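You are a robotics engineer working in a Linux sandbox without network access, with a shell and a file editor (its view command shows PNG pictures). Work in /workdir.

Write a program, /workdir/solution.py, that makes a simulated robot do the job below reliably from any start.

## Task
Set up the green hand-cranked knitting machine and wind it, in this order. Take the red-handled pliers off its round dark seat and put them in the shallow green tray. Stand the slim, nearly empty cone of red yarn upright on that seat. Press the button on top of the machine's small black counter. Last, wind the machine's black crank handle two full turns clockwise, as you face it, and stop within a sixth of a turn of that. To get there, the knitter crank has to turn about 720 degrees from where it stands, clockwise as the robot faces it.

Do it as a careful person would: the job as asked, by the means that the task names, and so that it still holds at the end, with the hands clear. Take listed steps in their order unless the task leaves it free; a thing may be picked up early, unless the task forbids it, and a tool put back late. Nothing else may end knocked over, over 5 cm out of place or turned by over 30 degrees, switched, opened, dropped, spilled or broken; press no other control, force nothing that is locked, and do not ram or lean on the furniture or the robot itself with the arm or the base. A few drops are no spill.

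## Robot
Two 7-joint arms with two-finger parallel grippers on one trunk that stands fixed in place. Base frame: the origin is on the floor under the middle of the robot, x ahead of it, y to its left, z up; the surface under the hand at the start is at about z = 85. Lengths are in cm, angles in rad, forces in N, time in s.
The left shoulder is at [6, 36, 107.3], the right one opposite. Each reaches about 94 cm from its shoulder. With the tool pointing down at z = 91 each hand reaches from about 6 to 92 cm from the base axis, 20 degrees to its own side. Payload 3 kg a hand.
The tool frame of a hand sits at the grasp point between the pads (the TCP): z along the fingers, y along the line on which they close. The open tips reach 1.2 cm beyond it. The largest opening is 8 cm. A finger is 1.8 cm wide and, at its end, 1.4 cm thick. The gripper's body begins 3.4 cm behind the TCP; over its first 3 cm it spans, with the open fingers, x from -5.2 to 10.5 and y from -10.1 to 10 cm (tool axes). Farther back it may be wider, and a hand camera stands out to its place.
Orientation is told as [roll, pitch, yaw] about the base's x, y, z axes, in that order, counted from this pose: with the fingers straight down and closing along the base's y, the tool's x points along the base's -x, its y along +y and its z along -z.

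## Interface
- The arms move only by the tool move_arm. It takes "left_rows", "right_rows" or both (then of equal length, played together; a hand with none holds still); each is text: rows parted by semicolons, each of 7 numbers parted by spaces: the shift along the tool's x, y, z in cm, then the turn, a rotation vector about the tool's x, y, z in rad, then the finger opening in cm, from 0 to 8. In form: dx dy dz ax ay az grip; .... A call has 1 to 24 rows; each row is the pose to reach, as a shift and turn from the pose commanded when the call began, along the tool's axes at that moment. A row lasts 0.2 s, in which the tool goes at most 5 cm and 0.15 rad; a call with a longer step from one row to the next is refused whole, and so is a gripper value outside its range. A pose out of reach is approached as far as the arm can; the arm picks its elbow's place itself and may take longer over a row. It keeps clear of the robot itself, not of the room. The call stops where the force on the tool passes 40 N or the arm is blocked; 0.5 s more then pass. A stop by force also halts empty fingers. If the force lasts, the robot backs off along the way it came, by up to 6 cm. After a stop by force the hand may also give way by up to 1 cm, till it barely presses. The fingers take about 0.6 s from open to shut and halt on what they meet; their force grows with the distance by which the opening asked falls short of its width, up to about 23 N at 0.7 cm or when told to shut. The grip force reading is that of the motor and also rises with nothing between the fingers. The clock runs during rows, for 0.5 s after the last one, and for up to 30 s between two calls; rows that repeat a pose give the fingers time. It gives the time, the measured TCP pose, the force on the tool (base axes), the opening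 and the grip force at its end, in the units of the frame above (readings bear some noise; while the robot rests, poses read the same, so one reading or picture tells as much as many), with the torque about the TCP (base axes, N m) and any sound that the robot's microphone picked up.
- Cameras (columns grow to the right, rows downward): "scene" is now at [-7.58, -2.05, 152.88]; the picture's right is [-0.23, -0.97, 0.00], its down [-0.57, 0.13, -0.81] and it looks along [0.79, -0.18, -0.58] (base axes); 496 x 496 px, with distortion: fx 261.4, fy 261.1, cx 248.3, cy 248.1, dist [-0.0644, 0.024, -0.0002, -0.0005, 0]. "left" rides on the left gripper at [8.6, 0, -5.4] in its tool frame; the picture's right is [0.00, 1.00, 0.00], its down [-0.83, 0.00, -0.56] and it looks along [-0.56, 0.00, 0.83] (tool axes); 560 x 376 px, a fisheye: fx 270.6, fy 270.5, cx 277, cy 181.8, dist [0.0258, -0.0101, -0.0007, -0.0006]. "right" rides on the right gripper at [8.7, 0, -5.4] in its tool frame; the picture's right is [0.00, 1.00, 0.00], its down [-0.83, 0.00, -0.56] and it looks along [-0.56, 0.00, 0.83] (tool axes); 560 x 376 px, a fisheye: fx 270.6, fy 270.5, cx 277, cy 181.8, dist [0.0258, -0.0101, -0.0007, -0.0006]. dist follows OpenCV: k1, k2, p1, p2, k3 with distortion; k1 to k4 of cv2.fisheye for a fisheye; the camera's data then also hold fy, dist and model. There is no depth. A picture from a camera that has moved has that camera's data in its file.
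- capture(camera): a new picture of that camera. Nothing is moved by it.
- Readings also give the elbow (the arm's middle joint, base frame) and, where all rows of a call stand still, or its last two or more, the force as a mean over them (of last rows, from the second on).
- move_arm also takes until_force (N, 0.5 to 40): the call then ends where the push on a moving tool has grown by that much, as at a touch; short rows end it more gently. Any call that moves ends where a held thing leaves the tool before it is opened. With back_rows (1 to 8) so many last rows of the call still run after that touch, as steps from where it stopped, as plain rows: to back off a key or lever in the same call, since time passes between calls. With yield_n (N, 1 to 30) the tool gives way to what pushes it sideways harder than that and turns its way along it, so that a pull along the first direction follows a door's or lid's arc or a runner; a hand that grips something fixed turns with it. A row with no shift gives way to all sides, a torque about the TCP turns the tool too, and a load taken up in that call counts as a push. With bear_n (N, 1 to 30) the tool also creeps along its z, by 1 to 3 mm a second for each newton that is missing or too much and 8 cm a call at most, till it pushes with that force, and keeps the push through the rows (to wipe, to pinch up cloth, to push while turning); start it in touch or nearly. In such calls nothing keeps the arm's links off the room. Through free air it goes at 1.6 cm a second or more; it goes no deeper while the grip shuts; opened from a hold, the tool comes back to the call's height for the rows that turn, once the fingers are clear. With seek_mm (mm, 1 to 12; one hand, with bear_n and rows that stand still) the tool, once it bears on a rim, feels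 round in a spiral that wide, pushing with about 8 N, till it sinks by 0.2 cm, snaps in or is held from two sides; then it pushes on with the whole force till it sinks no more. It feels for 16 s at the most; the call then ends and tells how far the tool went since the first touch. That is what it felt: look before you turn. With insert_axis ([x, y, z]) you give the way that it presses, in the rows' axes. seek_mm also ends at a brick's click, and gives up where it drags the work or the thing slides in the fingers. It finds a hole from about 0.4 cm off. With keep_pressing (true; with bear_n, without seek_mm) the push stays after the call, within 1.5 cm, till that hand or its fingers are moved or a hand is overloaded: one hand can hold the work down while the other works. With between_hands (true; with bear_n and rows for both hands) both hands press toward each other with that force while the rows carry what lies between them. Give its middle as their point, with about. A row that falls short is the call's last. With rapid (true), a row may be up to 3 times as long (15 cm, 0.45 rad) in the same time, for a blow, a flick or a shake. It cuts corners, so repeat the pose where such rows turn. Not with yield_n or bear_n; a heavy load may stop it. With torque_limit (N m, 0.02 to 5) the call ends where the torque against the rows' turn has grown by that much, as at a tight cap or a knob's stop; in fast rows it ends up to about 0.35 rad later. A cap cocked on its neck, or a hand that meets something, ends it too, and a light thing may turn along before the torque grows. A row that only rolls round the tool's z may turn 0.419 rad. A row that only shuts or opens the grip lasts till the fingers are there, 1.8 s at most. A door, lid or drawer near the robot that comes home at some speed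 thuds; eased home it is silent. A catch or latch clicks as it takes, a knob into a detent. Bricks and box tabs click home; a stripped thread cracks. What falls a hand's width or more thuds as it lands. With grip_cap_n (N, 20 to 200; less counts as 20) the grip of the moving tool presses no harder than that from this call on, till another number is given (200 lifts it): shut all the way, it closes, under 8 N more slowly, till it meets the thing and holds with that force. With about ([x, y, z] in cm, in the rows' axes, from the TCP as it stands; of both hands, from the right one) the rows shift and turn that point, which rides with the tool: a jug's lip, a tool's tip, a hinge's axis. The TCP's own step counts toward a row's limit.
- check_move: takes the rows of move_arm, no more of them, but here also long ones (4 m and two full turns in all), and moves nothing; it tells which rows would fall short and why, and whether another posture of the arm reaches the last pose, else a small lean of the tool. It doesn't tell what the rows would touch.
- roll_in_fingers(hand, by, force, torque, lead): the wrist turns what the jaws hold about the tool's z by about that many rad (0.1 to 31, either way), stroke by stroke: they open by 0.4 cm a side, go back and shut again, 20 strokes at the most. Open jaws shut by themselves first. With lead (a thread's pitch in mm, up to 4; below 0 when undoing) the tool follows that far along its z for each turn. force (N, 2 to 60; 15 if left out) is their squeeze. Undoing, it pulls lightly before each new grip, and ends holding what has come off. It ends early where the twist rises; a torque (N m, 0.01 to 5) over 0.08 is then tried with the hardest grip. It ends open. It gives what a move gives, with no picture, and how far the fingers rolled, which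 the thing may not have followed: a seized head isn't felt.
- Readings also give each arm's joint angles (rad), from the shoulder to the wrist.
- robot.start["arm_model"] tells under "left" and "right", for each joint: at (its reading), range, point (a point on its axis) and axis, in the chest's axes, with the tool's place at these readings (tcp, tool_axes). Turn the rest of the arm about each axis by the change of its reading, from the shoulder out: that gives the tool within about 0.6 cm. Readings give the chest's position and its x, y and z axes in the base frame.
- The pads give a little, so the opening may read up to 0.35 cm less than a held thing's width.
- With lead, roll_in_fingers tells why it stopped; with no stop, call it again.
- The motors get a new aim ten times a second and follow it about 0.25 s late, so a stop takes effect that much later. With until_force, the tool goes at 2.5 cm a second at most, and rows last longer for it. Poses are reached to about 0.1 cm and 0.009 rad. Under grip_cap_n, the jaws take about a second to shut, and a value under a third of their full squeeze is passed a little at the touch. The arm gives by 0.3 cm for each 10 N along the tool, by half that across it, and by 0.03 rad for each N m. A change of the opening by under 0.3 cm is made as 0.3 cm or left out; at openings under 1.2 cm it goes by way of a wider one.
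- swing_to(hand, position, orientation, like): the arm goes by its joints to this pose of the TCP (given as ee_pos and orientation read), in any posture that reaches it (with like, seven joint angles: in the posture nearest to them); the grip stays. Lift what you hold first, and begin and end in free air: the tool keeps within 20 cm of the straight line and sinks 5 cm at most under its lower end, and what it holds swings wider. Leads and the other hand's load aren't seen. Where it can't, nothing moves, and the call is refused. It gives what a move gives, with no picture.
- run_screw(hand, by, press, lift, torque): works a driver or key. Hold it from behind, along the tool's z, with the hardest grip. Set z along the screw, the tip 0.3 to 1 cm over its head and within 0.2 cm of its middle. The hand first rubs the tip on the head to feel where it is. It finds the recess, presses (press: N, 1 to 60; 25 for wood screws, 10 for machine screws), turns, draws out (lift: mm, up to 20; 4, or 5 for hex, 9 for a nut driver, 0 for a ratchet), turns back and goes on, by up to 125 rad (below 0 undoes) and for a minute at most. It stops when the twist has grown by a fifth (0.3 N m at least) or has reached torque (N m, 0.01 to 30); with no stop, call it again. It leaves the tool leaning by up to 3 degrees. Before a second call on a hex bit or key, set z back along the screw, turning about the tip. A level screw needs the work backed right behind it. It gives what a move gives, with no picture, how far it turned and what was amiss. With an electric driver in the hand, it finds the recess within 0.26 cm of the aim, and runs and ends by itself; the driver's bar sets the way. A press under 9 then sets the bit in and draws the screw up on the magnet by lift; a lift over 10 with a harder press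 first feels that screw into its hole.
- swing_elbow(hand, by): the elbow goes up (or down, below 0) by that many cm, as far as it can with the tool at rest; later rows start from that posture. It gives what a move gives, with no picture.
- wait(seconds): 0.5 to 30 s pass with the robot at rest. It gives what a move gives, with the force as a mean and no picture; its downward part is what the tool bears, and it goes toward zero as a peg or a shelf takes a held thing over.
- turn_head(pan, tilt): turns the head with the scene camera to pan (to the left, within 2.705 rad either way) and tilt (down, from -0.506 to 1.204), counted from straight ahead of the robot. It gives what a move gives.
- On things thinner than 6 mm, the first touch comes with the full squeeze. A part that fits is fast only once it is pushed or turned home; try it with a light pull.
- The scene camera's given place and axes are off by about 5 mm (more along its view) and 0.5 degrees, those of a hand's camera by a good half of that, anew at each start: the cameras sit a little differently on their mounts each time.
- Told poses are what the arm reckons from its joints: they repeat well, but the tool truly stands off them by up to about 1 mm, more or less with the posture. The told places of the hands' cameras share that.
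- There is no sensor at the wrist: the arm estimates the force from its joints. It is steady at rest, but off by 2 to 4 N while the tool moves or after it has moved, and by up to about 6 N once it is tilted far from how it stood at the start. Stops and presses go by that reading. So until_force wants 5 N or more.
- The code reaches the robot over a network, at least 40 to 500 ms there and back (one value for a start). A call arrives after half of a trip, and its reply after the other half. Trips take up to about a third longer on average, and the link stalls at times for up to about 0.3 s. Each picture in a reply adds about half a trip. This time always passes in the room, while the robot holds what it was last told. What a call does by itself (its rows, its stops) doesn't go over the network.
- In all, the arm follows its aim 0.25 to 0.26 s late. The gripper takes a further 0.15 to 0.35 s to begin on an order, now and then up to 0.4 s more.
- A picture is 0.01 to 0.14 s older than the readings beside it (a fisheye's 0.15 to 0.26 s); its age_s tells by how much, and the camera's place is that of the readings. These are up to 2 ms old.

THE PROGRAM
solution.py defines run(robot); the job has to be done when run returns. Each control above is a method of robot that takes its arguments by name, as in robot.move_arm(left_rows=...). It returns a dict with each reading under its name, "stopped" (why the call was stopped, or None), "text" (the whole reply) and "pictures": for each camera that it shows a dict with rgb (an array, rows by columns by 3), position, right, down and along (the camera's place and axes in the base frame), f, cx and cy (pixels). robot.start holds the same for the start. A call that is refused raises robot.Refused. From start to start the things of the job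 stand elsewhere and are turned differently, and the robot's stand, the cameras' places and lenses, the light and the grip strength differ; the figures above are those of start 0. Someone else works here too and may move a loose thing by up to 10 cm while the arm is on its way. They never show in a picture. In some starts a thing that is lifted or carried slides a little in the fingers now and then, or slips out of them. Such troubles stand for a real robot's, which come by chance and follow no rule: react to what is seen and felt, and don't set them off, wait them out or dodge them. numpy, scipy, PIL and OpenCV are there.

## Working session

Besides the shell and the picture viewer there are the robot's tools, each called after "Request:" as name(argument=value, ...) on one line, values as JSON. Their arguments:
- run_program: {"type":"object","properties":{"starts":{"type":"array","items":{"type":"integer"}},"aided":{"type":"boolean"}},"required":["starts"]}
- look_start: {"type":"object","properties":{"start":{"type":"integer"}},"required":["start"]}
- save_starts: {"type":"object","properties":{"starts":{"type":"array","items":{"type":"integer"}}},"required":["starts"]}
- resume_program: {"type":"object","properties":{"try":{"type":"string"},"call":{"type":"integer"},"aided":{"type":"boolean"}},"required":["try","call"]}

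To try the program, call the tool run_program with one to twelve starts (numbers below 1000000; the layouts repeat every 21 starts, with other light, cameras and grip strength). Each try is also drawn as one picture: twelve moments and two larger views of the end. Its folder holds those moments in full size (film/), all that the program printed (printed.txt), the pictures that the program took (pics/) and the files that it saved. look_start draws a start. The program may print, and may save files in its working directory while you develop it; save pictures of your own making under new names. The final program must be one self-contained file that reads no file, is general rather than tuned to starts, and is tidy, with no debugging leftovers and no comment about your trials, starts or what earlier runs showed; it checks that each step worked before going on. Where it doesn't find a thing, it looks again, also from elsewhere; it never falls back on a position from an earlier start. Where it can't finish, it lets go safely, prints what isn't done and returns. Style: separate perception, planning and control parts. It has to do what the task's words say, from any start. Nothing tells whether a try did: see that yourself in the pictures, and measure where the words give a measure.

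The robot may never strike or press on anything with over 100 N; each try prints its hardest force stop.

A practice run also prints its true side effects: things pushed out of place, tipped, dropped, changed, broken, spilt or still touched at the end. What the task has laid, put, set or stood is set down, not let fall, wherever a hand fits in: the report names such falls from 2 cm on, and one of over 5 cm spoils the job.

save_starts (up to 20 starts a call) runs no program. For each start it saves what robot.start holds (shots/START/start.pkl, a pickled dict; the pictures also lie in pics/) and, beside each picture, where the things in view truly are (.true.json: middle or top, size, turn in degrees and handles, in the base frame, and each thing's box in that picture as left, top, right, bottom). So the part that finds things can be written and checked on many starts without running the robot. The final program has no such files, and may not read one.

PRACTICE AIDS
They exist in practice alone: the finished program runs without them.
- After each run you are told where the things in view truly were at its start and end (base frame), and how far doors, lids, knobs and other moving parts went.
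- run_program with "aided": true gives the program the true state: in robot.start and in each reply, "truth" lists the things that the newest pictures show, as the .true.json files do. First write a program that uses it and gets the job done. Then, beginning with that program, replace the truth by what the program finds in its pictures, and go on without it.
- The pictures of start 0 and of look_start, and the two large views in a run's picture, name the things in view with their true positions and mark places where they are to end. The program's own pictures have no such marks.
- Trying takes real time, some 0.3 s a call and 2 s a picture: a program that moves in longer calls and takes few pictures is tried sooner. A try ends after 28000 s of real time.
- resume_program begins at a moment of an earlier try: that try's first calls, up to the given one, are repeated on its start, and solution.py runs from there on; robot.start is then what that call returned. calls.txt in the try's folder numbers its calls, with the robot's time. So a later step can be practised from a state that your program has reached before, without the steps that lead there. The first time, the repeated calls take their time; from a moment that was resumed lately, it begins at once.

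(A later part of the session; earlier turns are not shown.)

```bash
cd /workdir; sed -n 371,730p src/c_plan.py
```

```text
        if scene.winder is not None:
            self.drums.append((scene.winder, 0, 15, 10.5))
            self.rods.append((scene.winder + 7 * Z, scene.winder + m.R @ (-17, 0, 4), 3.0))
        if scene.tray is not None:
            (a, b), (c, d) = np.array(TRAY_INNER) - 0.1, np.array(TRAY_OUTER) + 0.2
            self.boxes += [(scene.tray, (*low, 0), (*high, TRAY_RIM)) for low, high in
                           (((a, -d), (c, d)), ((-c, -d), (-a, d)), ((-c, b), (c, d)), ((-c, -d), (c, -b)))]
        for name, pose, shape in (("pliers", scene.pliers, PLIERS.shape(scene.spread)), ("cone", scene.cone, CONE.SHAPE)):
            if pose is not None and name not in without:
                self.bodies.append(carried(shape, pose.p, pose.R))

    def clearance(self, spheres):
        """The smallest gap between each set of spheres and the room."""
        shape, points = spheres.shape[:-1], spheres[..., :3].reshape(-1, 3)
        gap = points[:, 2] - self.floor

        def outside(*excess):
            return np.sqrt(sum(np.maximum(e, 0) ** 2 for e in excess)) + np.minimum(np.maximum.reduce(excess), 0)

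        for pose, low, high in self.boxes:
            local = pose.local(points)
            gap = np.minimum(gap, outside(*np.maximum(low - local, local - high).T))
        for foot, low, high, radius in self.drums:
            x, y, z = (points - foot).T
            gap = np.minimum(gap, outside(np.hypot(x, y) - radius, np.maximum(low - z, z - high)))
        for a, b, radius in self.rods:
            t = np.clip((points - a) @ (b - a) / ((b - a) @ (b - a)), 0, 1)
            gap = np.minimum(gap, np.linalg.norm(points - a - t[:, None] * (b - a), axis=1) - radius)
        for body in self.bodies:
            near = (np.abs(points - body[:, :3].mean(0)) < np.ptp(body[:, :3], axis=0) + 16).all(1)
            if near.any():
                gap[near] = np.minimum(gap[near], (cdist(points[near], body[:, :3]) - body[:, 3]).min(1))
        return (gap.reshape(shape) - spheres[..., 3]).min(-1)


class Planner:
    """Plans for one arm, from the posture it is in. Later attempts at a step vary their choices."""

    def __init__(self, arm, posture, scene, other_arm, attempt=0):
        self.arm, self.posture, self.scene, self.other_arm = arm, posture, scene, other_arm
        self.random, self.variety = np.random.default_rng(attempt), 0.3 * attempt

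    def room(self, *without):
        return Room(self.scene, self.other_arm, without)

    def outward(self, point):
        return bearing(point - self.arm.shoulder)

    def self_clearance(self, q):
        """Gap between the wrist or hand and the robot's own arm base, upper arm and head post."""
        links = self.arm.links(q)
        ends = carried(np.array([(0, 0, -4, 11), (0, 0, -22, 10)]), *links[-1])
        base = np.hypot(*np.moveaxis(ends[..., :2] - self.arm.shoulder[:2], -1, 0))
        base = np.hypot(base, np.maximum(ends[..., 2] - self.arm.shoulder[2], 0)) - 12
        upper = np.linalg.norm(ends[..., :3] - (links[2][0] + 16 * links[2][1][..., 2])[..., None, :], axis=-1) - 9
        limbs = self.arm.spheres(q, HAND_SPHERES[-12:])
        post = np.hypot(limbs[..., 0] + 8, limbs[..., 1]) - limbs[..., 3] - 10
        return np.minimum((np.minimum(base, upper) - ends[..., 3]).min(-1), post.min(-1))

    def best_start(self, room, path, starts=None):
        """Cost and posture in which to begin a path so that the arm can follow it freely, or None."""
        if starts is None:
            starts = self.arm.postures(path[0])
            if not len(starts) or not len(self.arm.postures(path[-1])):
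                return None
            starts = starts[room.clearance(self.arm.spheres(starts)) > 2]
            starts = starts[np.argsort(self.posture_cost(starts))[:60]]
            starts = starts[::max(1, len(starts) // 20)]
        if not len(starts):
            return None
        trail, good = self.arm.follow(starts, path)
        if not good.any():
            return None
        trail = trail[::-2][::-1, good]
        gap = np.minimum(room.clearance(self.arm.spheres(trail)), self.self_clearance(trail) + 2).min(0)
        cost = (self.posture_cost(starts[good]) + 0.3 * np.maximum(7 - gap, 0)
                + 4 * np.maximum(0.4 - self.arm.slack(trail).min(0), 0) + self.variety * self.random.random())
        cost[gap < 2] = np.inf
        return (cost.min(), starts[good][cost.argmin()]) if np.isfinite(cost.min()) else None

    def can_follow(self, path, *without):
        """Whether the arm gets along a path from its present posture."""
        return self.best_start(self.room(*without), path, self.posture[None]) is not None

    def posture_cost(self, q):
        """Low for postures near the present one with the elbow up."""
        elbow = self.arm.links(q)[3][0][..., 2] - self.arm.shoulder[2]
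        return (0.25 * np.abs(q - self.posture) @ JOINT_COST + 0.03 * np.maximum(15 - elbow, 0)
                + 0.3 * np.maximum(np.abs(q[..., [0, 2, 4]]) - 1.3, 0).sum(-1))

    def hand_fits(self, room, path, gap, body=0.3, fingers=0.05):
        return (room.clearance(along(path, HAND_SPHERES)).min() > body
                and room.clearance(along(path, finger_spheres(gap))).min() > fingers)

    def swing(self, goal, gap, load=None, without=()):
        """Postures that lead to a goal by straight joint moves through free air, or None."""
        room, start = self.room(*without), self.posture
        extra = np.vstack([HAND_SPHERES, finger_spheres(gap)] + ([] if load is None else [load]))

        def margin(q):
            return np.minimum(room.clearance(self.arm.spheres(q, extra)), self.self_clearance(q) + 4)

        ends = np.array([start, goal])
        at_ends = np.minimum(margin(ends), 4) - 0.5

        def free(a, b):
            q = np.linspace(a, b, int(np.abs(b - a).max() / 0.04) + 2)
            away = np.abs(q[:, None] - ends).max(-1)
            return (margin(q) > np.minimum((at_ends + 6 * away).min(1), 3.5)).all()

        options = [[]]
        for count, spread in ((1, 0.2), (1, 0.5), (2, 0.3), (2, 0.8)):
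            batch = []
            for _ in range(60):
                shares = np.sort(self.random.random(count))[:, None]
                vias = start + shares * (goal - start) + self.random.normal(0, spread, (count, 7))
                vias[:, 1] -= self.random.random(count) * 0.9 * np.sign(vias[:, 1] + 0.8)
                batch.append(list(np.clip(vias, self.arm.low + 0.15, self.arm.high - 0.15)))
            options += sorted(batch, key=lambda v: (np.abs(np.diff([start, *v, goal], axis=0)) @ JOINT_COST).sum())
        for vias in options:
            stops = [start, *vias, goal]
            if (margin(np.array(stops))[1:-1] > 4).all() and all(free(a, b) for a, b in zip(stops, stops[1:])):
                return stops[1:]
        return None

    def viewpoints(self, target, distance):
        """(cost, posture) pairs from which the hand's camera has a free view of a point, best first."""
        room, found = self.room(), []
        for side, slant, over in itertools.product((0, -0.6, 0.6, -1.3, 1.3), (0.2, 0.45, 0.7, 0.95), (True, False)):
            sight = turn(2, self.outward(target) + side) @ turn(1, -slant) @ -Z
            axes = aimed(self.outward(target) + side, slant + (0.72 if over else -0.72), over)
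            eye = target - distance * sight
            pose = Pose(eye - axes @ CAMERA_PLACE, axes)
            if (self.hand_fits(room, [pose], OPEN, 5, 5)
                    and room.clearance(beads(eye, target - 11 * sight, 8, 3.5)) > 0
                    and (start := self.best_start(room, [pose]))):
                found.append((start[0] + 1.5 * slant + 0.4 * abs(side), start[1]))
        return sorted(found, key=lambda option: option[0])

    def visit(self, cargo, tool, gap, room, spare=0.05):
        """Cost and posture for coming at a tool pose from its standoff, or None."""
        path = cargo.approach(tool)
        if not len(self.arm.postures(tool)) or not self.hand_fits(room, path, gap, fingers=spare):
            return None
        return self.best_start(room, path)

    def carries(self, cargo, grip, start, end):
        """Ways to carry a thing from one tool pose to another, low and short ones first.

        Each is three legs: up, across, down. Ways that pass the standing cone closely come last.
        """
        room, cone = self.room(cargo.name), self.scene.cone
        load = np.vstack([grip.load, finger_spheres(grip.release)])
        rising = start.R @ end.R.T @ Z
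        righting = unit(np.cross(rising, Z)) * np.arccos(np.clip(rising[2], -1, 1))
        spin = rotvec(end.R @ (rotation(righting) @ start.R).T)[2]
        middle = (start.p + end.p) / 2
        inward = unit((self.arm.shoulder - middle) * (1, 1, 0))
        vias = [middle] + [middle + reach * turn(2, angle) @ inward
                           for reach in (8, 16, 26) for angle in np.arange(0, 6.2, np.pi / 4)]
        options = []
        for via, angle in itertools.product(vias, (spin, spin - np.copysign(2 * np.pi, spin))):
            if abs(angle) > 4.4:
                continue
            length = np.linalg.norm(via - start.p) + np.linalg.norm(end.p - via)
            shares = np.linspace(0, 1, int(max(length / 2.0, (abs(angle) + np.linalg.norm(righting)) / 0.09)) + 2)
            axes = turn(2, shares * angle) @ rotation(shares[:, None] * righting) @ start.R
            bend = (0, np.clip(np.linalg.norm(via - start.p) / max(length, 1e-3), 0.01, 0.99), 1)
            places = np.column_stack([np.interp(shares, bend, c) for c in zip(start.p, via, end.p)])
            hanging = carried(load, np.zeros_like(places), axes)
            places[:, 2] = room.floor + SEAT_TOP - (hanging[..., 2] - hanging[..., 3]).min(1)
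            swept = carried(np.vstack([load, HAND_SPHERES]), places, axes)
            berth = np.inf if cargo is CONE else np.hypot(*(swept[..., :2] - cone(8 * Z)[:2]).T).min()
            options += [(length + 2 * height + 10 * abs(angle) + 4 * np.clip(10 - berth, 0, 5),
                         places + height * Z, axes) for height in cargo.heights]
        for _, places, axes in sorted(options, key=lambda option: option[0]):
            if (room.clearance(carried(load, places, axes)).min() < 1.0
                    or room.clearance(carried(HAND_SPHERES, places, axes)).min() < 1.5):
                continue
            across = [Pose(p, R) for p, R in zip(places, axes)]
            up, down = line(start, across[0], 1.5), line(across[-1], end, 1.5)
            if room.clearance(along(up + down, HAND_SPHERES)).min() > 0.2:
                yield up, across[1:], down

    def landings(self, cargo, grip, start):
        """(cost, tool pose, posture) in which a grip can set a thing down at one of its goals, best first."""
        room, found = self.room(cargo.name), []
        for cost, goal in cargo.goals(self.scene, grip):
            tool = goal * grip.hold
            if visit := self.visit(cargo, tool, grip.release, room):
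                found.append((cost + visit[0] + 0.3 * start.angle(tool), tool, visit[1]))
        return sorted(found, key=lambda landing: landing[0])

    def picks(self, cargo, spare, count=25):
        """The best (cost, posture, grip) for taking a thing; room beside the fingers counts."""
        pose, room, found = getattr(self.scene, cargo.name), self.room(), []
        costs, grips = zip(*cargo.grips(self.scene))
        fingers = np.vstack([along([pose * grip.reach], finger_spheres(grip.opening)) for grip in grips])
        costs = np.array(costs) + 8 * np.maximum(0.75 - room.clearance(fingers + (0, 0, 0.6, 0)), 0)
        costs[room.clearance(fingers) < spare] = np.inf
        for i in np.argsort(costs):
            if np.isinf(costs[i]) or (len(found) >= count and costs[i] > min(pick[0] for pick in found)):
                break
            if visit := self.visit(cargo, pose * grips[i].reach, grips[i].opening, room, spare):
                found.append((costs[i] + visit[0], visit[1], grips[i]))
        return sorted(found, key=lambda pick: pick[0])[:count]

    def transfer(self, cargo, spare=0.05):
        """The best pick from which a thing can be brought to a goal: (cost, posture, grip), or None.

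        The fingers keep some room to spare; with less than none they may brush what lies beside it.
        """
        pose, free_room = getattr(self.scene, cargo.name), self.room(cargo.name)
        by_swing, tries = None, 0
        for cost, posture, grip in self.picks(cargo, spare):
            tool = pose * grip.reach
            for end_cost, end, _ in self.landings(cargo, grip, tool)[:4]:
                by_swing = by_swing or (cost + end_cost + 5, posture, grip)
                for up, across, down in itertools.islice(self.carries(cargo, grip, tool, end), 0, 12, 4):
                    if start := self.best_start(free_room, cargo.approach(tool) + up + across + down):
                        return cost + end_cost, start[1], grip
                    tries += 1
            if tries > 40:
                break
        return by_swing

    def delivery(self, cargo, grip, start):
        """The way from the present pose to a goal with the thing in hand, as its three legs, or None."""
        for _, end, _ in self.landings(cargo, grip, start)[:8]:
            for up, across, down in itertools.islice(self.carries(cargo, grip, start, end), 16):
                if self.can_follow(up + across + down, cargo.name):
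                    return up, across, down
        return None

    def drag(self, cargo):
        """Slide a thing to where it can be picked: (cost, posture, grip, path in the tool's axes), or None."""
        pose, room, free_room = getattr(self.scene, cargo.name), self.room(), self.room(cargo.name)
        pinches = cargo.pinches(self.scene, self.arm.shoulder)
        for cost, grip in sorted(pinches, key=lambda option: option[0] + self.variety * self.random.random()):
            pinch, load = pose * grip.reach, grip.load
            if (gap_between(load, HAND_SPHERES) < 0.15 or not self.hand_fits(room, [pinch], grip.opening)
                    or gap_between(replace(grip, hold=grip.reach).load, finger_spheres(grip.opening)) < 0.3
                    or not len(self.arm.postures(pinch))):
                continue
            approach = cargo.approach(pinch, 1.0)
            if not self.hand_fits(room, approach, grip.opening) or not self.best_start(free_room, approach):
                continue
            for end in self.drag_ends(cargo, pinch, grip, free_room):
                slide = line(pinch, end, 1.0, 0.06)
                gaps = free_room.clearance(along([pinch, *slide], load) + (0, 0, 1.5, 0.5))
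                if (gaps.min() > min(gaps[0] - 0.1, 0.3) and self.hand_fits(free_room, slide, grip.opening)
                        and (start := self.best_start(free_room, approach + slide))):
                    return cost + start[0], start[1], grip, [pinch.inverse() * pose for pose in slide]
        return None

    def drag_ends(self, cargo, pinch, grip, room):
        """Tool poses that leave a pinched thing clearly easier to take, best first."""
        def hardship(tool):
            return cargo.hardship(tool * grip.hold.inverse(), self.scene, self.arm.shoulder, room)

        ends = [Pose(pinch.p - pull * turn(2, self.outward(pinch.p) + swerve) @ X, turn(2, twist) @ pinch.R)
                for pull in cargo.pulls for swerve in np.arange(-3, 3.1, 0.5) for twist in (0, 0.35, -0.35, 0.7, -0.7)]
        bar = hardship(pinch) - 1
        options = [(hardship(end) + 0.5 * end.angle(pinch), end) for end in ends]
        return [end for cost, end in sorted(options, key=lambda option: option[0]) if cost < bar][:40]

    def press(self, button):
        """The shut fingers over the button: (cost, posture, pose with their tip on it), or None."""
        room, options = self.room("button"), []
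        for heading, pitch, over in itertools.product(np.arange(-3, 3.2, 0.5), (0, 0.15, 0.3, 0.45), (True, False)):
            axes = aimed(self.outward(button) + heading, pitch, over)
            low_edge = -np.sign(axes[2, 0]) * min(4 * pitch, 0.7)
            tool = Pose(button - axes @ (low_edge, 0, FINGER_REACH), axes)
            path = [tool.moved(9 * Z), *line(tool.moved(9 * Z), tool)]
            spare = room.clearance(along(path, HAND_SPHERES)).min()
            if spare > 1.5 and (start := self.best_start(room, path)):
                options.append((start[0] + 4 * pitch + 0.5 * max(3.5 - spare, 0), start[1], tool))
        return min(options, key=lambda option: option[0], default=None)

    def winding(self, angle, span):
        """How to hold the hand for winding on from an angle: (cost, posture, fork), or None."""
        room, options = self.room("crank"), []
        holds = [(3 * abs(droop - 0.3) + 3 * abs(swivel), droop, swivel)
                 for droop in (0.2, 0.35, 0.5, 0.62) for swivel in (0, -0.2, 0.2, -0.4, 0.4)]
        for cost, droop, swivel in sorted(holds):
            if options and min(option[0] for option in options) < cost + 1.5:
                break
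            fork = Fork(self.scene.machine, droop, swivel)
            path = [fork.waiting(angle), *fork.entry(angle)]
            for start, end in fork.strokes(angle, angle + span):
                path += fork.reset(path[-1], start, end) + fork.stroke(start, end)
            path += fork.exit(path[-1])
            if self.hand_fits(room, path, Fork.GAP, 1.3, 1.3) and (start := self.best_start(room, path)):
                options.append((cost + start[0], start[1], fork))
        return min(options, key=lambda option: option[0], default=None)


@dataclass(frozen=True)
class Fork:
    """The open fingers round the crank's handle.

    The handle does not spin on its pin, so it is held loosely and the hand rolls with it, one pad
    always pushing square on. Twice a turn, with the handle at one side, the hand rolls back.
    """
    machine: Pose
    droop: float
    swivel: float
    GAP, DEPTH = 6.0, 1.7

    def at(self, angle, roll=0.0):
        """The tool centred on the handle."""
        axes = aimed(self.swivel, np.pi / 2 - self.droop, True) @ turn(2, roll)
        return self.machine * Pose(handle_point(angle, HANDLE_END + self.DEPTH), axes)

    def pushing(self, angle, roll):
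        """The tool with its trailing pad against the handle."""
        tool = self.at(angle, roll)
        ahead = tool.R[:, 1] * np.sign(tool.R[:, 1] @ self.machine.R @ (0, np.cos(angle), np.sin(angle)))
        slope = ahead @ self.machine.R[:, 0]
        upright_share = np.sqrt(1 - slope ** 2)
        bulk = max(self.DEPTH * slope + HANDLE_RADIUS * upright_share,
                   (HANDLE_RADIUS - FINGER_REACH * slope) / upright_share)
        return tool.moved((self.GAP / 2 - bulk) * ahead)

    def waiting(self, angle):
        return self.at(angle).moved(self.machine.R @ (-5.5, 0, 3))

    def entry(self, angle):
        return line(self.waiting(angle), self.at(angle), 1.0)

    def exit(self, tool):
        angle = crank_angle(self.machine.local(tool.p))
        return line(tool, self.at(angle)) + line(self.at(angle), self.waiting(angle))

    @staticmethod
    def strokes(angle, goal):
        sides = np.pi * (np.arange(np.floor(angle / np.pi), goal / np.pi + 1) + 0.5)
        stops = [angle, *sides[(sides > angle + 0.4) & (sides < goal - 0.4)], goal]
        return list(zip(stops, stops[1:]))

    @staticmethod
    def level_angle(start, end):
        """The angle of a stroke at which the camera is on top."""
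        return np.pi * np.round((start + end) / 2 / np.pi)

    def reset(self, tool, start, end):
        """Roll back round the resting handle, to where a stroke begins."""
        level, ready = self.at(start), self.at(start, start - self.level_angle(start, end))
        return line(tool, level, turn_step=0.13) + line(level, ready, turn_step=0.13)

    def stroke(self, start, end):
        """Push the handle from one angle to another, then centre the fingers on it again."""
        level = self.level_angle(start, end)
        angles = np.linspace(start, end, int((end - start) / 0.11) + 2)
        path = [self.pushing(angle, angle - level) for angle in (start, *angles, end)]
        return path + line(path[-1], self.at(end, end - level), 1.0)
```

```bash
cd /workdir; cat src/d_control.py
```

```text
# =============================================================================
# Control: readings, pictures and elementary moves
# =============================================================================

class Unfinished(Exception):
    """A step that cannot be done."""


class Body:
    """The robot, with its latest readings."""
    MOST_ROWS = 24

    def __init__(self, robot):
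        self.robot, self.state = robot, robot.start
        self.arms = {hand: Arm(hand, robot.start["arm_model"][hand], robot.start["chest position"])
                     for hand in HANDS}
        self.opening = {hand: float(np.clip(round(self.gap(hand), 1), 0, OPEN)) for hand in HANDS}

    def tool(self, hand):
        axes = Rotation.from_euler("xyz", self.state[hand + "_orientation"]).as_matrix()
        return Pose(self.state[hand + "_ee_pos"], axes @ FINGERS_DOWN)

    def posture(self, hand):
        return np.array(self.state[hand + "_joint angles"])

    def gap(self, hand):
        return self.state[hand + "_finger_gap"]

    def force(self, hand):
        return np.array(self.state[hand + "_wrist_force"])

    def held_width(self, hand):
        """The width of what the shut fingers hold, once they press on it; about zero if they are empty."""
        for _ in range(3):
            if self.state[hand + "_finger_force"] < 8:
                self.state = self.robot.wait(seconds=0.6)
        return self.gap(hand)

    def look(self, hand):
        return View(self.robot.capture(camera=hand)["pictures"][hand], self.tool(hand), self.gap(hand))

    def look_round(self, pan, tilt):
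        self.state = self.robot.turn_head(pan=float(pan), tilt=float(tilt))
        return View(self.robot.capture(camera="scene")["pictures"]["scene"])

    def follow(self, hand, path, **options):
        """Move the tool through poses, one a row; tells whether nothing stopped it."""
        path = list(path)
        while path:
            origin = self.tool(hand)
            path = line(origin, path[0], 4.5, 0.14) + path[1:]
            poses, path = path[:self.MOST_ROWS], path[self.MOST_ROWS:]
            rows = [(*origin.local(pose.p), *rotvec(origin.R.T @ pose.R), self.opening[hand]) for pose in poses]
            if not self._play(hand, rows, **options):
                return False
        return True

    def reach(self, hand, pose, step=2.0, **options):
        return self.follow(hand, line(self.tool(hand), pose, step), **options)

    def set_fingers(self, hand, opening):
        if opening != self.opening[hand]:
            self.opening[hand] = opening
            self._play(hand, [(0, 0, 0, 0, 0, 0, opening)] * 2)

    def close_on(self, hand, width):
        """Shut the fingers on a thing of about this width, slowly, so that it can settle between them."""
        openings = np.arange(self.opening[hand], width - 0.4, -0.35)
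        self._play(hand, [(0, 0, 0, 0, 0, 0, opening) for opening in openings])
        self.set_fingers(hand, 0.0)

    def lower(self, hand, pose):
        """Bring what the hand holds down to a pose or a little beyond, till it rests on something."""
        self.reach(hand, pose.moved(0.8 * Z), 1.0, until_force=7)
        lowest, height = pose.moved(-1.5 * Z), np.inf
        while lowest.p[2] + 0.2 < self.tool(hand).p[2] < height - 0.15:
            height = self.tool(hand).p[2]
            self.reach(hand, lowest, 0.2, until_force=5)

    def push_down(self, hand, depth, most_force):
        """Press down in small steps, to the stop after a click; tells whether there was a click."""
        rest, clicked = self.force(hand), False
        step = (*self.tool(hand).R.T @ (-0.2 * Z), 0, 0, 0, self.opening[hand])
        for _ in range(round(depth / 0.2)):
            self._play(hand, [step])
            clicked |= "click" in str(self.state.get("heard"))
            if self.force(hand)[2] - rest[2] > (10 if clicked else most_force):
                break
        return clicked

    def _play(self, hand, rows, **options):
        text = "; ".join(" ".join(f"{value:.4f}" for value in row) for row in rows)
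        self.state = self.robot.move_arm(**{hand + "_rows": text}, **options)
        return not self.state["stopped"]

    def swing(self, hand, postures):
        """Go by the joints through postures, in short hops; tells whether the arm got there."""
        for goal in postures:
            start = self.posture(hand)
            hops = int(np.abs(goal - start)[:6].max() / 0.9) + 1
            for share in np.arange(1, hops + 1) / hops:
                posture = start + share * (goal - start)
                tool = self.arms[hand].tool(posture)
                try:
                    self.state = self.robot.swing_to(
                        hand=hand, position=tool.p.tolist(), like=posture.tolist(),
                        orientation=Rotation.from_matrix(tool.R @ FINGERS_DOWN).as_euler("xyz").tolist())
                except self.robot.Refused:
                    continue
                if self.state["stopped"]:
                    return False
            if self.tool(hand).distance(self.arms[hand].tool(goal)) > 3:
                return False
        return True


class Mover:
    """Takes the arms from place to place; while one works, the other is parked."""

    def __init__(self, body, scene):
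        self.body, self.scene = body, scene

    def planner(self, hand, attempt=0):
        other_arm = self.body.arms[OTHER[hand]].spheres(PARKED, HAND_SPHERES)
        return Planner(self.body.arms[hand], self.body.posture(hand), self.scene, other_arm, attempt)

    def best_plan(self, plan_with, attempt):
        """The cheaper of the two arms' plans as (hand, *plan), without its cost; or None."""
        plans = [(plan[0], hand, *plan[1:]) for hand in HANDS if (plan := plan_with(self.planner(hand, attempt)))]
        return min(plans, key=lambda plan: plan[0])[1:] if plans else None

    def fold_arms(self):
        """Park both arms before anything is known of the bench: first inward, then aside."""
        for hand in HANDS:
            folded = self.body.posture(hand)
            folded[1::2] = PARKED[1::2]
            self.body.swing(hand, [folded, PARKED])

    def park(self, hand):
        return np.abs(self.body.posture(hand) - PARKED).max() < 0.35 or self.travel(hand, PARKED)

    def go(self, hand, posture):
        return self.park(OTHER[hand]) and self.travel(hand, posture)

    def travel(self, hand, posture, load=None, without=()):
        for attempt in range(3):
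            stops = self.planner(hand, attempt).swing(posture, self.body.opening[hand], load, without)
            if stops and self.body.swing(hand, stops):
                return True
            self.rise(hand, 6)
        return False

    def rise(self, hand, height):
        """Lift the hand, straight up or up and back, whichever is freer."""
        tool, room = self.body.tool(hand), self.planner(hand).room()
        ways = [line(tool, tool.backed(back).moved(height * Z)) for back in (0, height / 2)]
        self.body.follow(hand, max(ways, key=lambda way: min(room.clearance(along(way, HAND_SPHERES)).min(), 1.0)))
```

```bash
cd /workdir; cat src/e_job.py
```

```text
# =============================================================================
# The job
# =============================================================================

class Lookout:
    """Keeps the scene up to date, and moves head and hands to where they can see."""
    HEAD_AIMS = ((0.0, 0.72), (0.5, 0.72), (-0.5, 0.72), (0.0, 0.5), (0.0, 0.95))
    # Places in the machine's axes from which the hands' cameras cover the bench.
    SEARCH_SPOTS = ((-5, 0, 2), (-32, 22, 0), (-32, -8, 0), (-32, -38, 0), (0, 24, 0))

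    def __init__(self, body, mover, scene):
        self.body, self.mover, self.scene = body, mover, scene
        self.forget_pliers()

    def forget_pliers(self):
        """The pliers may have moved: earlier pictures of them no longer count."""
        self.sightings, self.pliers_known = [], False

    def spot(self, name, view):
        """Look for the tray, cone or pliers in a picture; note its pose and tell whether that is now known."""
        scene = self.scene
        if name == "pliers":
            return self.spot_pliers(view)
        if name == "tray":
            pose = scene.tray and find_tray(view, scene.tray) or find_tray(view)
        else:
            pose = find_cone(view, scene.machine, scene.cone)
        if pose:
            setattr(scene, name, pose)
        return pose is not None

    def spot_pliers(self, view):
        """Where the pliers may be propped up on something, it takes pictures from two places to know them."""
        scene = self.scene
        found = self.pliers_known and track_pliers(view, scene.pliers, scene.spread, scene.cone)
        if not found:
            found = find_pliers(view, scene.machine, scene.tray, scene.cone, scene.pliers)
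            if found is None:
                return False
            others = [other for other in self.sightings if other.agrees(found)]
            self.sightings = others + [found] * (view.tool is not None)
            self.pliers_known = view.tool is not None and surely_level(found, scene.machine)
            others = sorted((other for other in others if other.parallax(found) > 0.2), key=found.parallax)
            if others and view.tool is not None and not self.pliers_known:
                found = fit_leaning_pliers([found, *others[-2:]], scene.machine, scene.tray)
                self.pliers_known = found.convinces(0.52)
        scene.pliers, scene.spread = found.pose, found.spread
        return self.pliers_known

    def overviews(self):
        for pan, tilt in self.HEAD_AIMS:
            yield self.body.look_round(pan, tilt)

    def close_views(self, point, count=3, distance=28):
        """Pictures of a point by the hands' cameras, each from another place."""
        options = [(cost, hand, posture) for hand in HANDS
                   for cost, posture in self.mover.planner(hand).viewpoints(point, distance)]
        visited = []
        for _, hand, posture in sorted(options, key=lambda option: option[0]):
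            eye = self.body.arms[hand].tool(posture)(CAMERA_PLACE)
            if len(visited) < count and all(np.linalg.norm(eye - place) > 8 for place in visited):
                visited.append(eye)
                if self.mover.go(hand, posture):
                    yield self.body.look(hand)

    def survey(self):
        """Find everything that the job needs, first from the head, then the machine from close by."""
        scene = self.scene
        for view in self.overviews():
            scene.machine = scene.machine or find_machine(view)
            if scene.winder is None:
                scene.winder = find_winder(view)
            if scene.machine and all([getattr(scene, name) or self.spot(name, view) for name in ("cone", "tray")]):
                scene.crank = find_crank(view, scene.machine) or 0.0
                if scene.winder is not None:
                    break
        if scene.machine is None:
            raise Unfinished("the knitting machine is not to be seen")
        self.search("cone")
        self.search("tray")
        for view in self.close_views(scene.machine((-3, -3, 2)), 4):
            if self.refine_machine(view):
                self.spot("pliers", view)
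                break
        else:
            raise Unfinished("the machine's seat cannot be made out from close by")
        if not self.pliers_known:
            self.search("pliers")

    def refine_machine(self, view):
        scene = self.scene
        machine = refine_machine(view, scene.machine, cone_cover(scene.cone) + pliers_cover(scene.pliers))
        scene.machine = machine or scene.machine
        return machine is not None

    def tray_unmoved(self, view):
        """Whether a picture, even of a part of the tray only, agrees with its noted pose."""
        noted = self.scene.tray
        tray = find_tray(view, noted)
        return tray is not None and tray.distance(noted) < 2.0 and tray.angle(noted) < 0.12

    def inspect(self, name):
        """Look from close by at the place where a thing was last."""
        pose = getattr(self.scene, name)
        point, distance = (pose(8 * Z), 30) if name == "cone" else (pose.p + 2 * Z, 28)
        return any(self.spot(name, view) for view in self.close_views(point, 3, distance))

    def search(self, name):
        """Find a thing: where it was last, then from the head, then all over the bench."""
        if getattr(self.scene, name) and self.inspect(name):
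            return
        for hand in HANDS:
            self.mover.park(hand)
        sweep = (view for spot in self.SEARCH_SPOTS for view in self.close_views(self.scene.machine(spot), 1, 36))
        for view in itertools.chain(self.overviews(), sweep):
            before = getattr(self.scene, name)
            self.spot(name, view)
            if getattr(self.scene, name) is not before and self.inspect(name):
                return
        raise Unfinished(f"the {name} cannot be found")

    def crank(self, view, near):
        """Note the crank's angle, in the turn that is nearest to a given one; tell whether it was seen."""
        angle = find_crank(view, self.scene.machine)
        if angle is not None:
            self.scene.crank = near + wrap(angle - near)
        return angle is not None


class Job:
    """The steps of the job. Each one checks its outcome, tries again, and raises Unfinished at last."""
    ATTEMPTS = 12
    WINDING = 4 * np.pi
    EMPTY = 0.6  # shut fingers that read less than this hold nothing

    def __init__(self, robot):
        self.scene, self.body = Scene(), Body(robot)
        self.mover = Mover(self.body, self.scene)
        self.lookout = Lookout(self.body, self.mover, self.scene)
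        self.fallen = False  # whether the thing being moved was last let fall, not set down

    def steps(self):
        return [("look over the bench", self.prepare),
                ("put the pliers in the tray", lambda: self.bring(PLIERS)),
                ("stand the cone on the seat", lambda: self.bring(CONE)),
                ("press the counter's button", self.press_button),
                ("wind the crank two turns", self.wind),
                ("check that everything is still in place", self.check)]

    def prepare(self):
        self.mover.fold_arms()
        self.lookout.survey()

    # ---- pliers and cone

    def bring(self, cargo):
        """Set a thing down in its place, and see that it is there. One that falls into place is set down anew."""
        self.fallen = False
        for attempt in range(self.ATTEMPTS):
            plan = self.plan_for(cargo, attempt)
            landed = plan is not None and self.handle(cargo, *plan)
            self.review(cargo, plan and plan[0], landed)
            if cargo.arrived(self.scene) and not (self.fallen and plan and attempt < self.ATTEMPTS - 1):
                return
        raise Unfinished(f"the {cargo.name} could not be put in place")

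    def plan_for(self, cargo, attempt):
        """How to carry a thing to its place; where it offers no good grip, it is first slid elsewhere."""
        plan = self.mover.best_plan(lambda planner: planner.transfer(cargo), attempt)
        if cargo.arrived(self.scene):
            return plan
        if plan is None or (cargo is PLIERS and attempt == 0 and np.hypot(*plan[2].hold.p[:2]) > 1.5):
            plan = self.mover.best_plan(lambda planner: planner.drag(cargo), attempt) or plan
        return plan or self.mover.best_plan(lambda planner: planner.transfer(cargo, spare=-0.4), attempt)

    def review(self, cargo, hand, landed):
        """See where a thing is after a go at it; where that is not as expected, look more closely."""
        lookout, scene = self.lookout, self.scene
        view = hand and self.body.look(hand)
        seen = view and lookout.spot(cargo.name, view) and landed == cargo.arrived(scene)
        if cargo is PLIERS and scene.pliers.distance(scene.tray) < 24:
            if not (seen and landed and lookout.tray_unmoved(view)):
                lookout.search("tray")
        if not seen:
            lookout.search(cargo.name)

    def handle(self, cargo, hand, posture, grip, slide=None):
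        """Take a thing and carry it, or slide it along a path; tells whether it was set down in its place."""
        body, landed = self.body, False
        body.set_fingers(hand, OPEN)
        if not self.mover.go(hand, posture):
            return False
        if self.grasp(hand, cargo, grip):
            if slide:
                body.follow(hand, [body.tool(hand) * pose for pose in slide])
            elif self.holds(hand, grip):
                landed, grip = self.carry(hand, cargo, grip)
                if not landed and body.held_width(hand) > self.EMPTY:
                    body.lower(hand, self.resting_under(hand, grip) * grip.hold)
                self.fallen = body.held_width(hand) < self.EMPTY
            setattr(self.scene, cargo.name, self.resting_under(hand, grip))
        self.let_go(hand, cargo, grip)
        return landed and not self.fallen

    def grasp(self, hand, cargo, grip):
        """Come at a thing in stages, looking at each, and shut the fingers; False if it is not as planned."""
        body = self.body
        tool = getattr(self.scene, cargo.name) * grip.reach
        for stage in range(2):
            body.reach(hand, cargo.stations(tool)[stage])
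            view = body.look(hand)
            if stage and cargo is PLIERS and not view.shows(self.scene.pliers(PLIERS.HANDLES)):
                break
            if not self.lookout.spot(cargo.name, view):
                return False
            expected, tool = tool, getattr(self.scene, cargo.name) * grip.reach
            if tool.distance(expected) > 2.0 or tool.angle(expected) > 0.2:
                return False
        self.lookout.forget_pliers()
        body.set_fingers(hand, grip.opening)
        near = tool.backed(1.0)
        body.follow(hand, line(body.tool(hand), near, 0.5) + line(near, tool, 0.2), until_force=7)
        if body.tool(hand).distance(tool) > cargo.leeway:
            return False
        body.close_on(hand, grip.width)
        return body.held_width(hand) > self.EMPTY

    def holds(self, hand, grip):
        width = self.body.held_width(hand)
        return width > self.EMPTY and abs(width - grip.width) < 1.2

    def carry(self, hand, cargo, grip):
        """Take what the hand holds to its place and set it down; gives whether it got there, and the grip."""
        body = self.body
        for attempt in range(6):
            planner = self.mover.planner(hand, attempt)
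            legs = planner.delivery(cargo, grip, body.tool(hand))
            if legs is None:
                if not self.hoist(hand, cargo, grip, planner):
                    break
            elif cargo is PLIERS:
                if not (body.follow(hand, legs[0]) and body.follow(hand, legs[1]) and self.holds(hand, grip)):
                    break
                if self.land_pliers(hand, legs[2][-1]):
                    return True, grip
                if not (self.holds(hand, grip) and self.sight_tray(hand)):
                    break
            else:
                across, grip = self.convey_cone(hand, grip, *legs[:2])
                if not self.holds(hand, grip):
                    break
                if across:
                    body.lower(hand, legs[2][-1])
                    return True, grip
        return False, grip

    def land_pliers(self, hand, tool):
        """Lower the pliers into the tray, if that is where it was; tells whether they got down to its floor."""
        if not self.lookout.tray_unmoved(self.body.look(hand)):
            return False
        self.body.lower(hand, tool)
        return self.body.tool(hand).p[2] < tool.p[2] + 1.3

    def sight_tray(self, hand):
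        """Find the tray anew from higher up, with the pliers in hand; tells whether it was seen."""
        for height in (17, 25):
            self.mover.rise(hand, BENCH_Z + height - self.body.tool(hand).p[2])
            if self.lookout.spot("tray", self.body.look(hand)):
                return True
        return any(self.lookout.spot("tray", view) for view in self.lookout.overviews())

    def convey_cone(self, hand, grip, up, across):
        """Carry the cone in short stretches, for as long as it stays put between the fingers.

        Gives whether it went all the way, and the grip as it is now.
        """
        body = self.body
        width = body.held_width(hand)
        for stretch in [up] + [across[i:i + 4] for i in range(0, len(across), 4)]:
            went = body.follow(hand, stretch)
            if body.held_width(hand) < self.EMPTY:
                return False, grip
            view = body.look(hand)
            assumed = view.tool * grip.hold.inverse()
            cone = find_held_cone(view, assumed) or assumed.backed((width - view.gap) / CONE_TAPER)
            if not went or cone.distance(assumed) > 1.2:
                return False, replace(grip, hold=cone.inverse() * view.tool)
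        return True, grip

    def hoist(self, hand, cargo, grip, planner):
        """Swing a thing to over its place, where the arm cannot go there on a level path."""
        landings = planner.landings(cargo, grip, self.body.tool(hand))
        if not landings:
            return False
        self.mover.rise(hand, 10)
        return (self.holds(hand, grip) and self.mover.travel(hand, landings[0][2], grip.load, (cargo.name,))
                and self.holds(hand, grip))

    def resting_under(self, hand, grip):
        """The pose that the thing in hand has once it is lowered straight onto what is under it."""
        pose = self.body.tool(hand) * grip.hold.inverse()
        spheres = carried(grip.shape, pose.p, pose.R)
        level = surface_under(pose.p, self.scene.machine, self.scene.tray)
        return pose.moved((level - (spheres[:, 2] - spheres[:, 3]).min()) * Z)

    def let_go(self, hand, cargo, grip):
        """Open and withdraw; fingers that have lost the thing withdraw first, so as not to stir it."""
        body = self.body
        if body.opening[hand] == 0 and body.gap(hand) > self.EMPTY:
            body.set_fingers(hand, grip.release)
        way_out = cargo.approach(body.tool(hand))[-2::-1]
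        if self.mover.planner(hand).room(cargo.name).clearance(along(way_out, HAND_SPHERES)).min() > 0:
            body.follow(hand, way_out)
        else:
            self.mover.rise(hand, 10)
        body.set_fingers(hand, OPEN)

    # ---- button

    def press_button(self):
        body, planned = self.body, self.scene.machine(BUTTON)
        for attempt in range(4):
            plan = self.mover.best_plan(lambda planner: planner.press(planned), attempt)
            if plan is None:
                continue
            hand, posture, tool = plan
            body.set_fingers(hand, OPEN)
            if not self.mover.go(hand, posture):
                continue
            body.reach(hand, tool.moved(9 * Z))
            button = find_button(body.look(hand), self.scene.machine)
            if button is not None:
                tool = tool.moved((button - planned) / 2)
            body.set_fingers(hand, 0.0)
            body.reach(hand, tool.moved(0.6 * Z), 1.5, until_force=8)
            clicked = body.push_down(hand, 1.8, 30)
            body.reach(hand, tool.moved(9 * Z))
            if clicked:
                return
        raise Unfinished("the button did not click")

    # ---- crank

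    def wind(self):
        body, scene, goal = self.body, self.scene, None
        for attempt in range(self.ATTEMPTS):
            remaining = self.WINDING if goal is None else goal - scene.crank
            for span in remaining / np.array([1, 2, 4]):
                if plan := self.mover.best_plan(lambda planner: planner.winding(scene.crank, span), attempt):
                    break
            else:
                continue
            hand, posture, fork = plan
            body.set_fingers(hand, Fork.GAP)
            if not self.mover.go(hand, posture):
                continue
            expected = scene.crank
            body.reach(hand, fork.waiting(expected))
            if not self.lookout.crank(body.look(hand), expected):
                continue
            if goal is None:
                goal = scene.crank + self.WINDING
            if abs(scene.crank - expected) < 0.3:
                self.turn_crank(hand, fork, goal if span == remaining else scene.crank + span)
            if goal - scene.crank < 0.35:
                return
        raise Unfinished("the crank could not be wound all the way")

    def turn_crank(self, hand, fork, stop):
        """Wind toward an angle, stroke by stroke, for as long as the handle is seen to come along."""
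        body, scene = self.body, self.scene
        if body.follow(hand, fork.entry(scene.crank), until_force=8):
            for start, end in fork.strokes(scene.crank, stop):
                if body.follow(hand, fork.reset(body.tool(hand), start, end)):
                    body.follow(hand, fork.stroke(start, end))
                scene.crank = (start + end) / 2
                if not self.lookout.crank(body.look(hand), scene.crank) or abs(scene.crank - end) > 0.3:
                    break
        body.follow(hand, fork.exit(body.tool(hand)))
        self.lookout.crank(body.look(hand), scene.crank)

    # ---- the end

    def check(self):
        """Look the bench over once more, and put back what has left its place."""
        for cargo in (PLIERS, CONE):
            self.clear_hands()
            put = getattr(self.scene, cargo.name)
            view = self.body.look_round(bearing(put.p), 0.72)
            self.lookout.spot(cargo.name, view)
            if getattr(self.scene, cargo.name).distance(put) > 4:
                self.lookout.search(cargo.name)
                if not cargo.arrived(self.scene):
                    self.bring(cargo)

    def clear_hands(self):
        for hand in HANDS:
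            self.mover.park(hand)


def run(robot):
    job = Job(robot)
    steps = job.steps()
    for number, (_, step) in enumerate(steps):
        try:
            step()
        except (Unfinished, robot.Refused) as reason:
            print(f"Stopped: {reason}. Not done: " + "; ".join(name for name, _ in steps[number:]) + ".")
            break
    if job.scene.machine is not None:
        job.clear_hands()
```

```bash
cd /workdir; cat dev/brief.sh dev/log.sh; echo ----; cat dev/drop_pliers.py; echo ----; cat dev/dbg.py; ls runs/019_start5 | head -20
```

```text
#!/bin/bash
dev/log.sh $1 $2 $3 | grep -E "true ${4:-nearly}|best_plan|grasp|carry|^@|spot|STOP|held cone|hoist|convey" | sed 's/array([^)]*), //; s/nearly empty //; s/move_arm/mv/' | cut -c1-${5:-130}
#!/bin/bash
# usage: log.sh run from to  (filters)
grep -v "true knitter" runs/$1/log.txt | cut -c1-190 | awk -v a=$2 -v b=$3 '/^   #[0-9]+/{n=substr($1,2)+0} n>=a && n<=b'
----


# ---- development only: recovery drill for dropped pliers ----
def run(robot):
    job = Job(_Spy(robot)); body, scene = job.body, job.scene
    rng = np.random.default_rng(int(abs(robot.start['pictures']['scene']['f']) * 1000) + int(robot.start['pictures']['scene']['rgb'].sum()))
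    count = [0]; h = job.handle
    def handle(cargo, hand, posture, grip, slide=None):
        count[0] += 1; count.append(('drag' if slide else '') + f'{grip.hold.p[0]:.0f}/{grip.opening:.0f}'); return h(cargo, hand, posture, grip, slide)
    job.handle = handle
    job.prepare(); job.bring(PLIERS)
    for k in range(4):
        plan = job.plan_for(PLIERS, 1)
        if plan is None: print('@no re-pick'); break
        hand, posture, grip = plan
        job.mover.go(hand, posture)
        if not job.grasp(hand, PLIERS, grip): job.let_go(hand, PLIERS, grip); job.review(PLIERS, hand, False); continue
        top = body.tool(hand).moved(6.7 * Z); body.reach(hand, top)
        room = job.mover.planner(hand).room('pliers')
        for _ in range(200):
            way = turn(2, rng.uniform(-1.2, 1.2)) @ unit((scene.machine.p - top.p) * (1, 1, 0))
            end = Pose(top.p + rng.uniform(5, 17) * way, turn(2, rng.uniform(-0.9, 0.9)) @ top.R)
            path = line(top, end) + [end.moved(-2 * way * i) for i in (1, 2)]
            if room.clearance(along(path, np.vstack([grip.load, HAND_SPHERES]))).min() > 2 and job.mover.planner(hand).can_follow(path, 'pliers'): break
        else: print('@no drop site'); end = top
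        body.reach(hand, end.moved(2 * way)); o = body.tool(hand)
        body._play(hand, [(*o.local(o.p - way * d), 0, 0, 0, g) for d, g in ((1.5, 6.5), (3, 6.5), (4.5, 6.5), (6, 6.5), (6, 0), (6, 0), (6, 0))])
        body.held_width(hand); scene.pliers = job.resting_under(hand, grip); job.let_go(hand, PLIERS, grip)
        count[:] = [0]; t0 = body.state['time']
        try:
            job.review(PLIERS, hand, False); tr = _TRUE['pliers']
            print(f'@drop {k} n{body.robot.n} at {scene.tray.local(tr[0]).round(0)} tilt {tr[2]} spr {scene.spread:.2f}')
            job.plan_for = lambda c, a: Job.plan_for(job, c, a + 1)
            job.bring(PLIERS)
            print(f'@ok {" ".join(count[1:])} {scene.tray.local(_TRUE["pliers"][0]).round(1)} t{_TRUE["pliers"][2]}')
        except Unfinished as e:
            print(f'@FAIL {" ".join(count[1:])} {e}'); break
    job.clear_hands()
----


# ---- development only ----
import time as _time
np.set_printoptions(precision=2, suppress=True, linewidth=200)
import builtins as _b
_log = open('log.txt', 'w'); _TRUE = {}
def print(*a):
    _b.print(*a, file=_log, flush=True)
    t = ' '.join(map(str, a))
    if t.startswith('Stopped') or t.startswith('@'): _b.print(t[:160], end=' | ')
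    elif 'REFUSED' in t: _b.print('REFUSED', end=' | ')
    elif 'STOP' in t and 'as much as was asked' not in t: _b.print(t.split()[0], 'LOST' if 'left the tool' in t else t[t.index('STOP'):][:90], end=' | ')
    elif t.split()[0] in ('hoist', 'rise') or (t.split()[0] in ('grasp', 'carry') and 'False' in t): _b.print(t.split('(')[0].replace('-> None', ''), end='| ')
class _Spy:
    def __init__(s, r): s.r, s.start, s.Refused, s.n, s.hand, s.last = r, r.start, r.Refused, 0, 'left', _TRUE
    def __getattr__(s, name):
        f = getattr(s.r, name)
        def call(**kw):
            try: t = f(**kw)
            except s.Refused as e:
                print('   REFUSED', name, str(e)[:200], kw.get('position'), kw.get('like')); raise
            s.n += 1
            h = kw.get('hand') or ('left' if 'left_rows' in kw else 'right' if 'right_rows' in kw else s.hand); s.hand = h
            if name == 'capture':
                print(f'   #{s.n} capture', kw['camera'])
                for x in t.get('truth', []):
                    if x['name'] in ('pliers', 'nearly empty cone', 'passed sample tray') and 'centre' in x and s.last.get(x['name']) != (v := (x['centre'], x.get('yaw'), x.get('tilt'))):
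                        s.last[x['name']] = v; print('      true', x['name'], *v)
            else:
                rows = kw.get(h + '_rows', '')
                print(f"   #{s.n} {name} {h[0]} n={rows.count(';') + 1} t={t['time']} p={t[h + '_ee_pos']} o={t[h + '_orientation']} F={t[h + '_wrist_force']} gap={t[h + '_finger_gap']}/{t[h + '_finger_force']}"
                      + (f" q={np.array(t[h + '_joint angles'])} d={np.abs(np.array(t[h + '_joint angles']) - kw['like']).max():.2f}" if name == 'swing_to' else '')
                      + (f" STOP {t['stopped']}" if t['stopped'] else '')
                      + ''.join(f' {k}={v}' for k, v in t.items() if 'sound' in k or 'heard' in k))
            return t
        return call
_run = run
def run(robot): _run(_Spy(robot))
def _wrap(cls, name, show=lambda s, r: r):
    f = getattr(cls, name)
    def g(*a, **k):
        t = _time.process_time(); r = f(*a, **k)
        print(f'{name}', *[x if isinstance(x, (str, int, float)) else getattr(x, 'name', '') for x in a[1:]], '->', show(a[0], r), f'({_time.process_time() - t:.1f}s)')
        return r
    setattr(cls, name, g)
def _ps(p): return None if p is None else f'{p.p} rpy {np.degrees(Rotation.from_matrix(p.R).as_euler("xyz")).round()}'
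def _cs(c): return f'mid {c(8.7 * Z)} tilt {np.degrees(np.arccos(min(c.R[2, 2], 1))):.0f} to {np.degrees(bearing(c.R[:, 2])):.0f}'
def _gs(x): return f'grip {x.hold.p} op {x.opening:.1f} w {x.width:.1f}' if isinstance(x, Grip) else (x.droop, x.swivel) if isinstance(x, Fork) else type(x).__name__
_spot = Lookout.spot
def _sp(s, name, *a):
    b = getattr(s.scene, name); r = _spot(s, name, *a); p = getattr(s.scene, name)
    print('spot', name, r, None if p is b else _cs(p) if name == 'cone' else _ps(p), f'spread {s.scene.spread:.2f}' if name == 'pliers' else ''); return r
Lookout.spot = _sp
_wrap(Lookout, 'refine_machine', lambda s, r: (r, _ps(s.scene.machine)))
_wrap(Lookout, 'crank', lambda s, r: (r, round(float(np.degrees(s.scene.crank)))))
_wrap(Lookout, 'search')
_wrap(Mover, 'best_plan', lambda s, r: r and (r[0], r[1], [_gs(x) for x in r[2:]]))
for _n in ('grasp', 'hoist', 'let_go', 'press_button', 'wind', 'check', 'land_pliers'): _wrap(Job, _n)
_wrap(Job, 'convey_cone', lambda s, r: r[0])
_wrap(Job, 'carry', lambda s, r: r[0])
_wrap(Mover, 'rise')
_fb = find_button
def find_button(v, m):
    r = _fb(v, m); print('button', r, m(BUTTON)); return r
_fh = find_held_cone
def find_held_cone(v, g):
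    r = _fh(v, g); print('held cone', r and _cs(r), 'assumed', _cs(g)); return r
_wrap(Lookout, 'tray_unmoved')
calls.txt
film
film.png
log.txt
pics
printed.txt
solution.py
```

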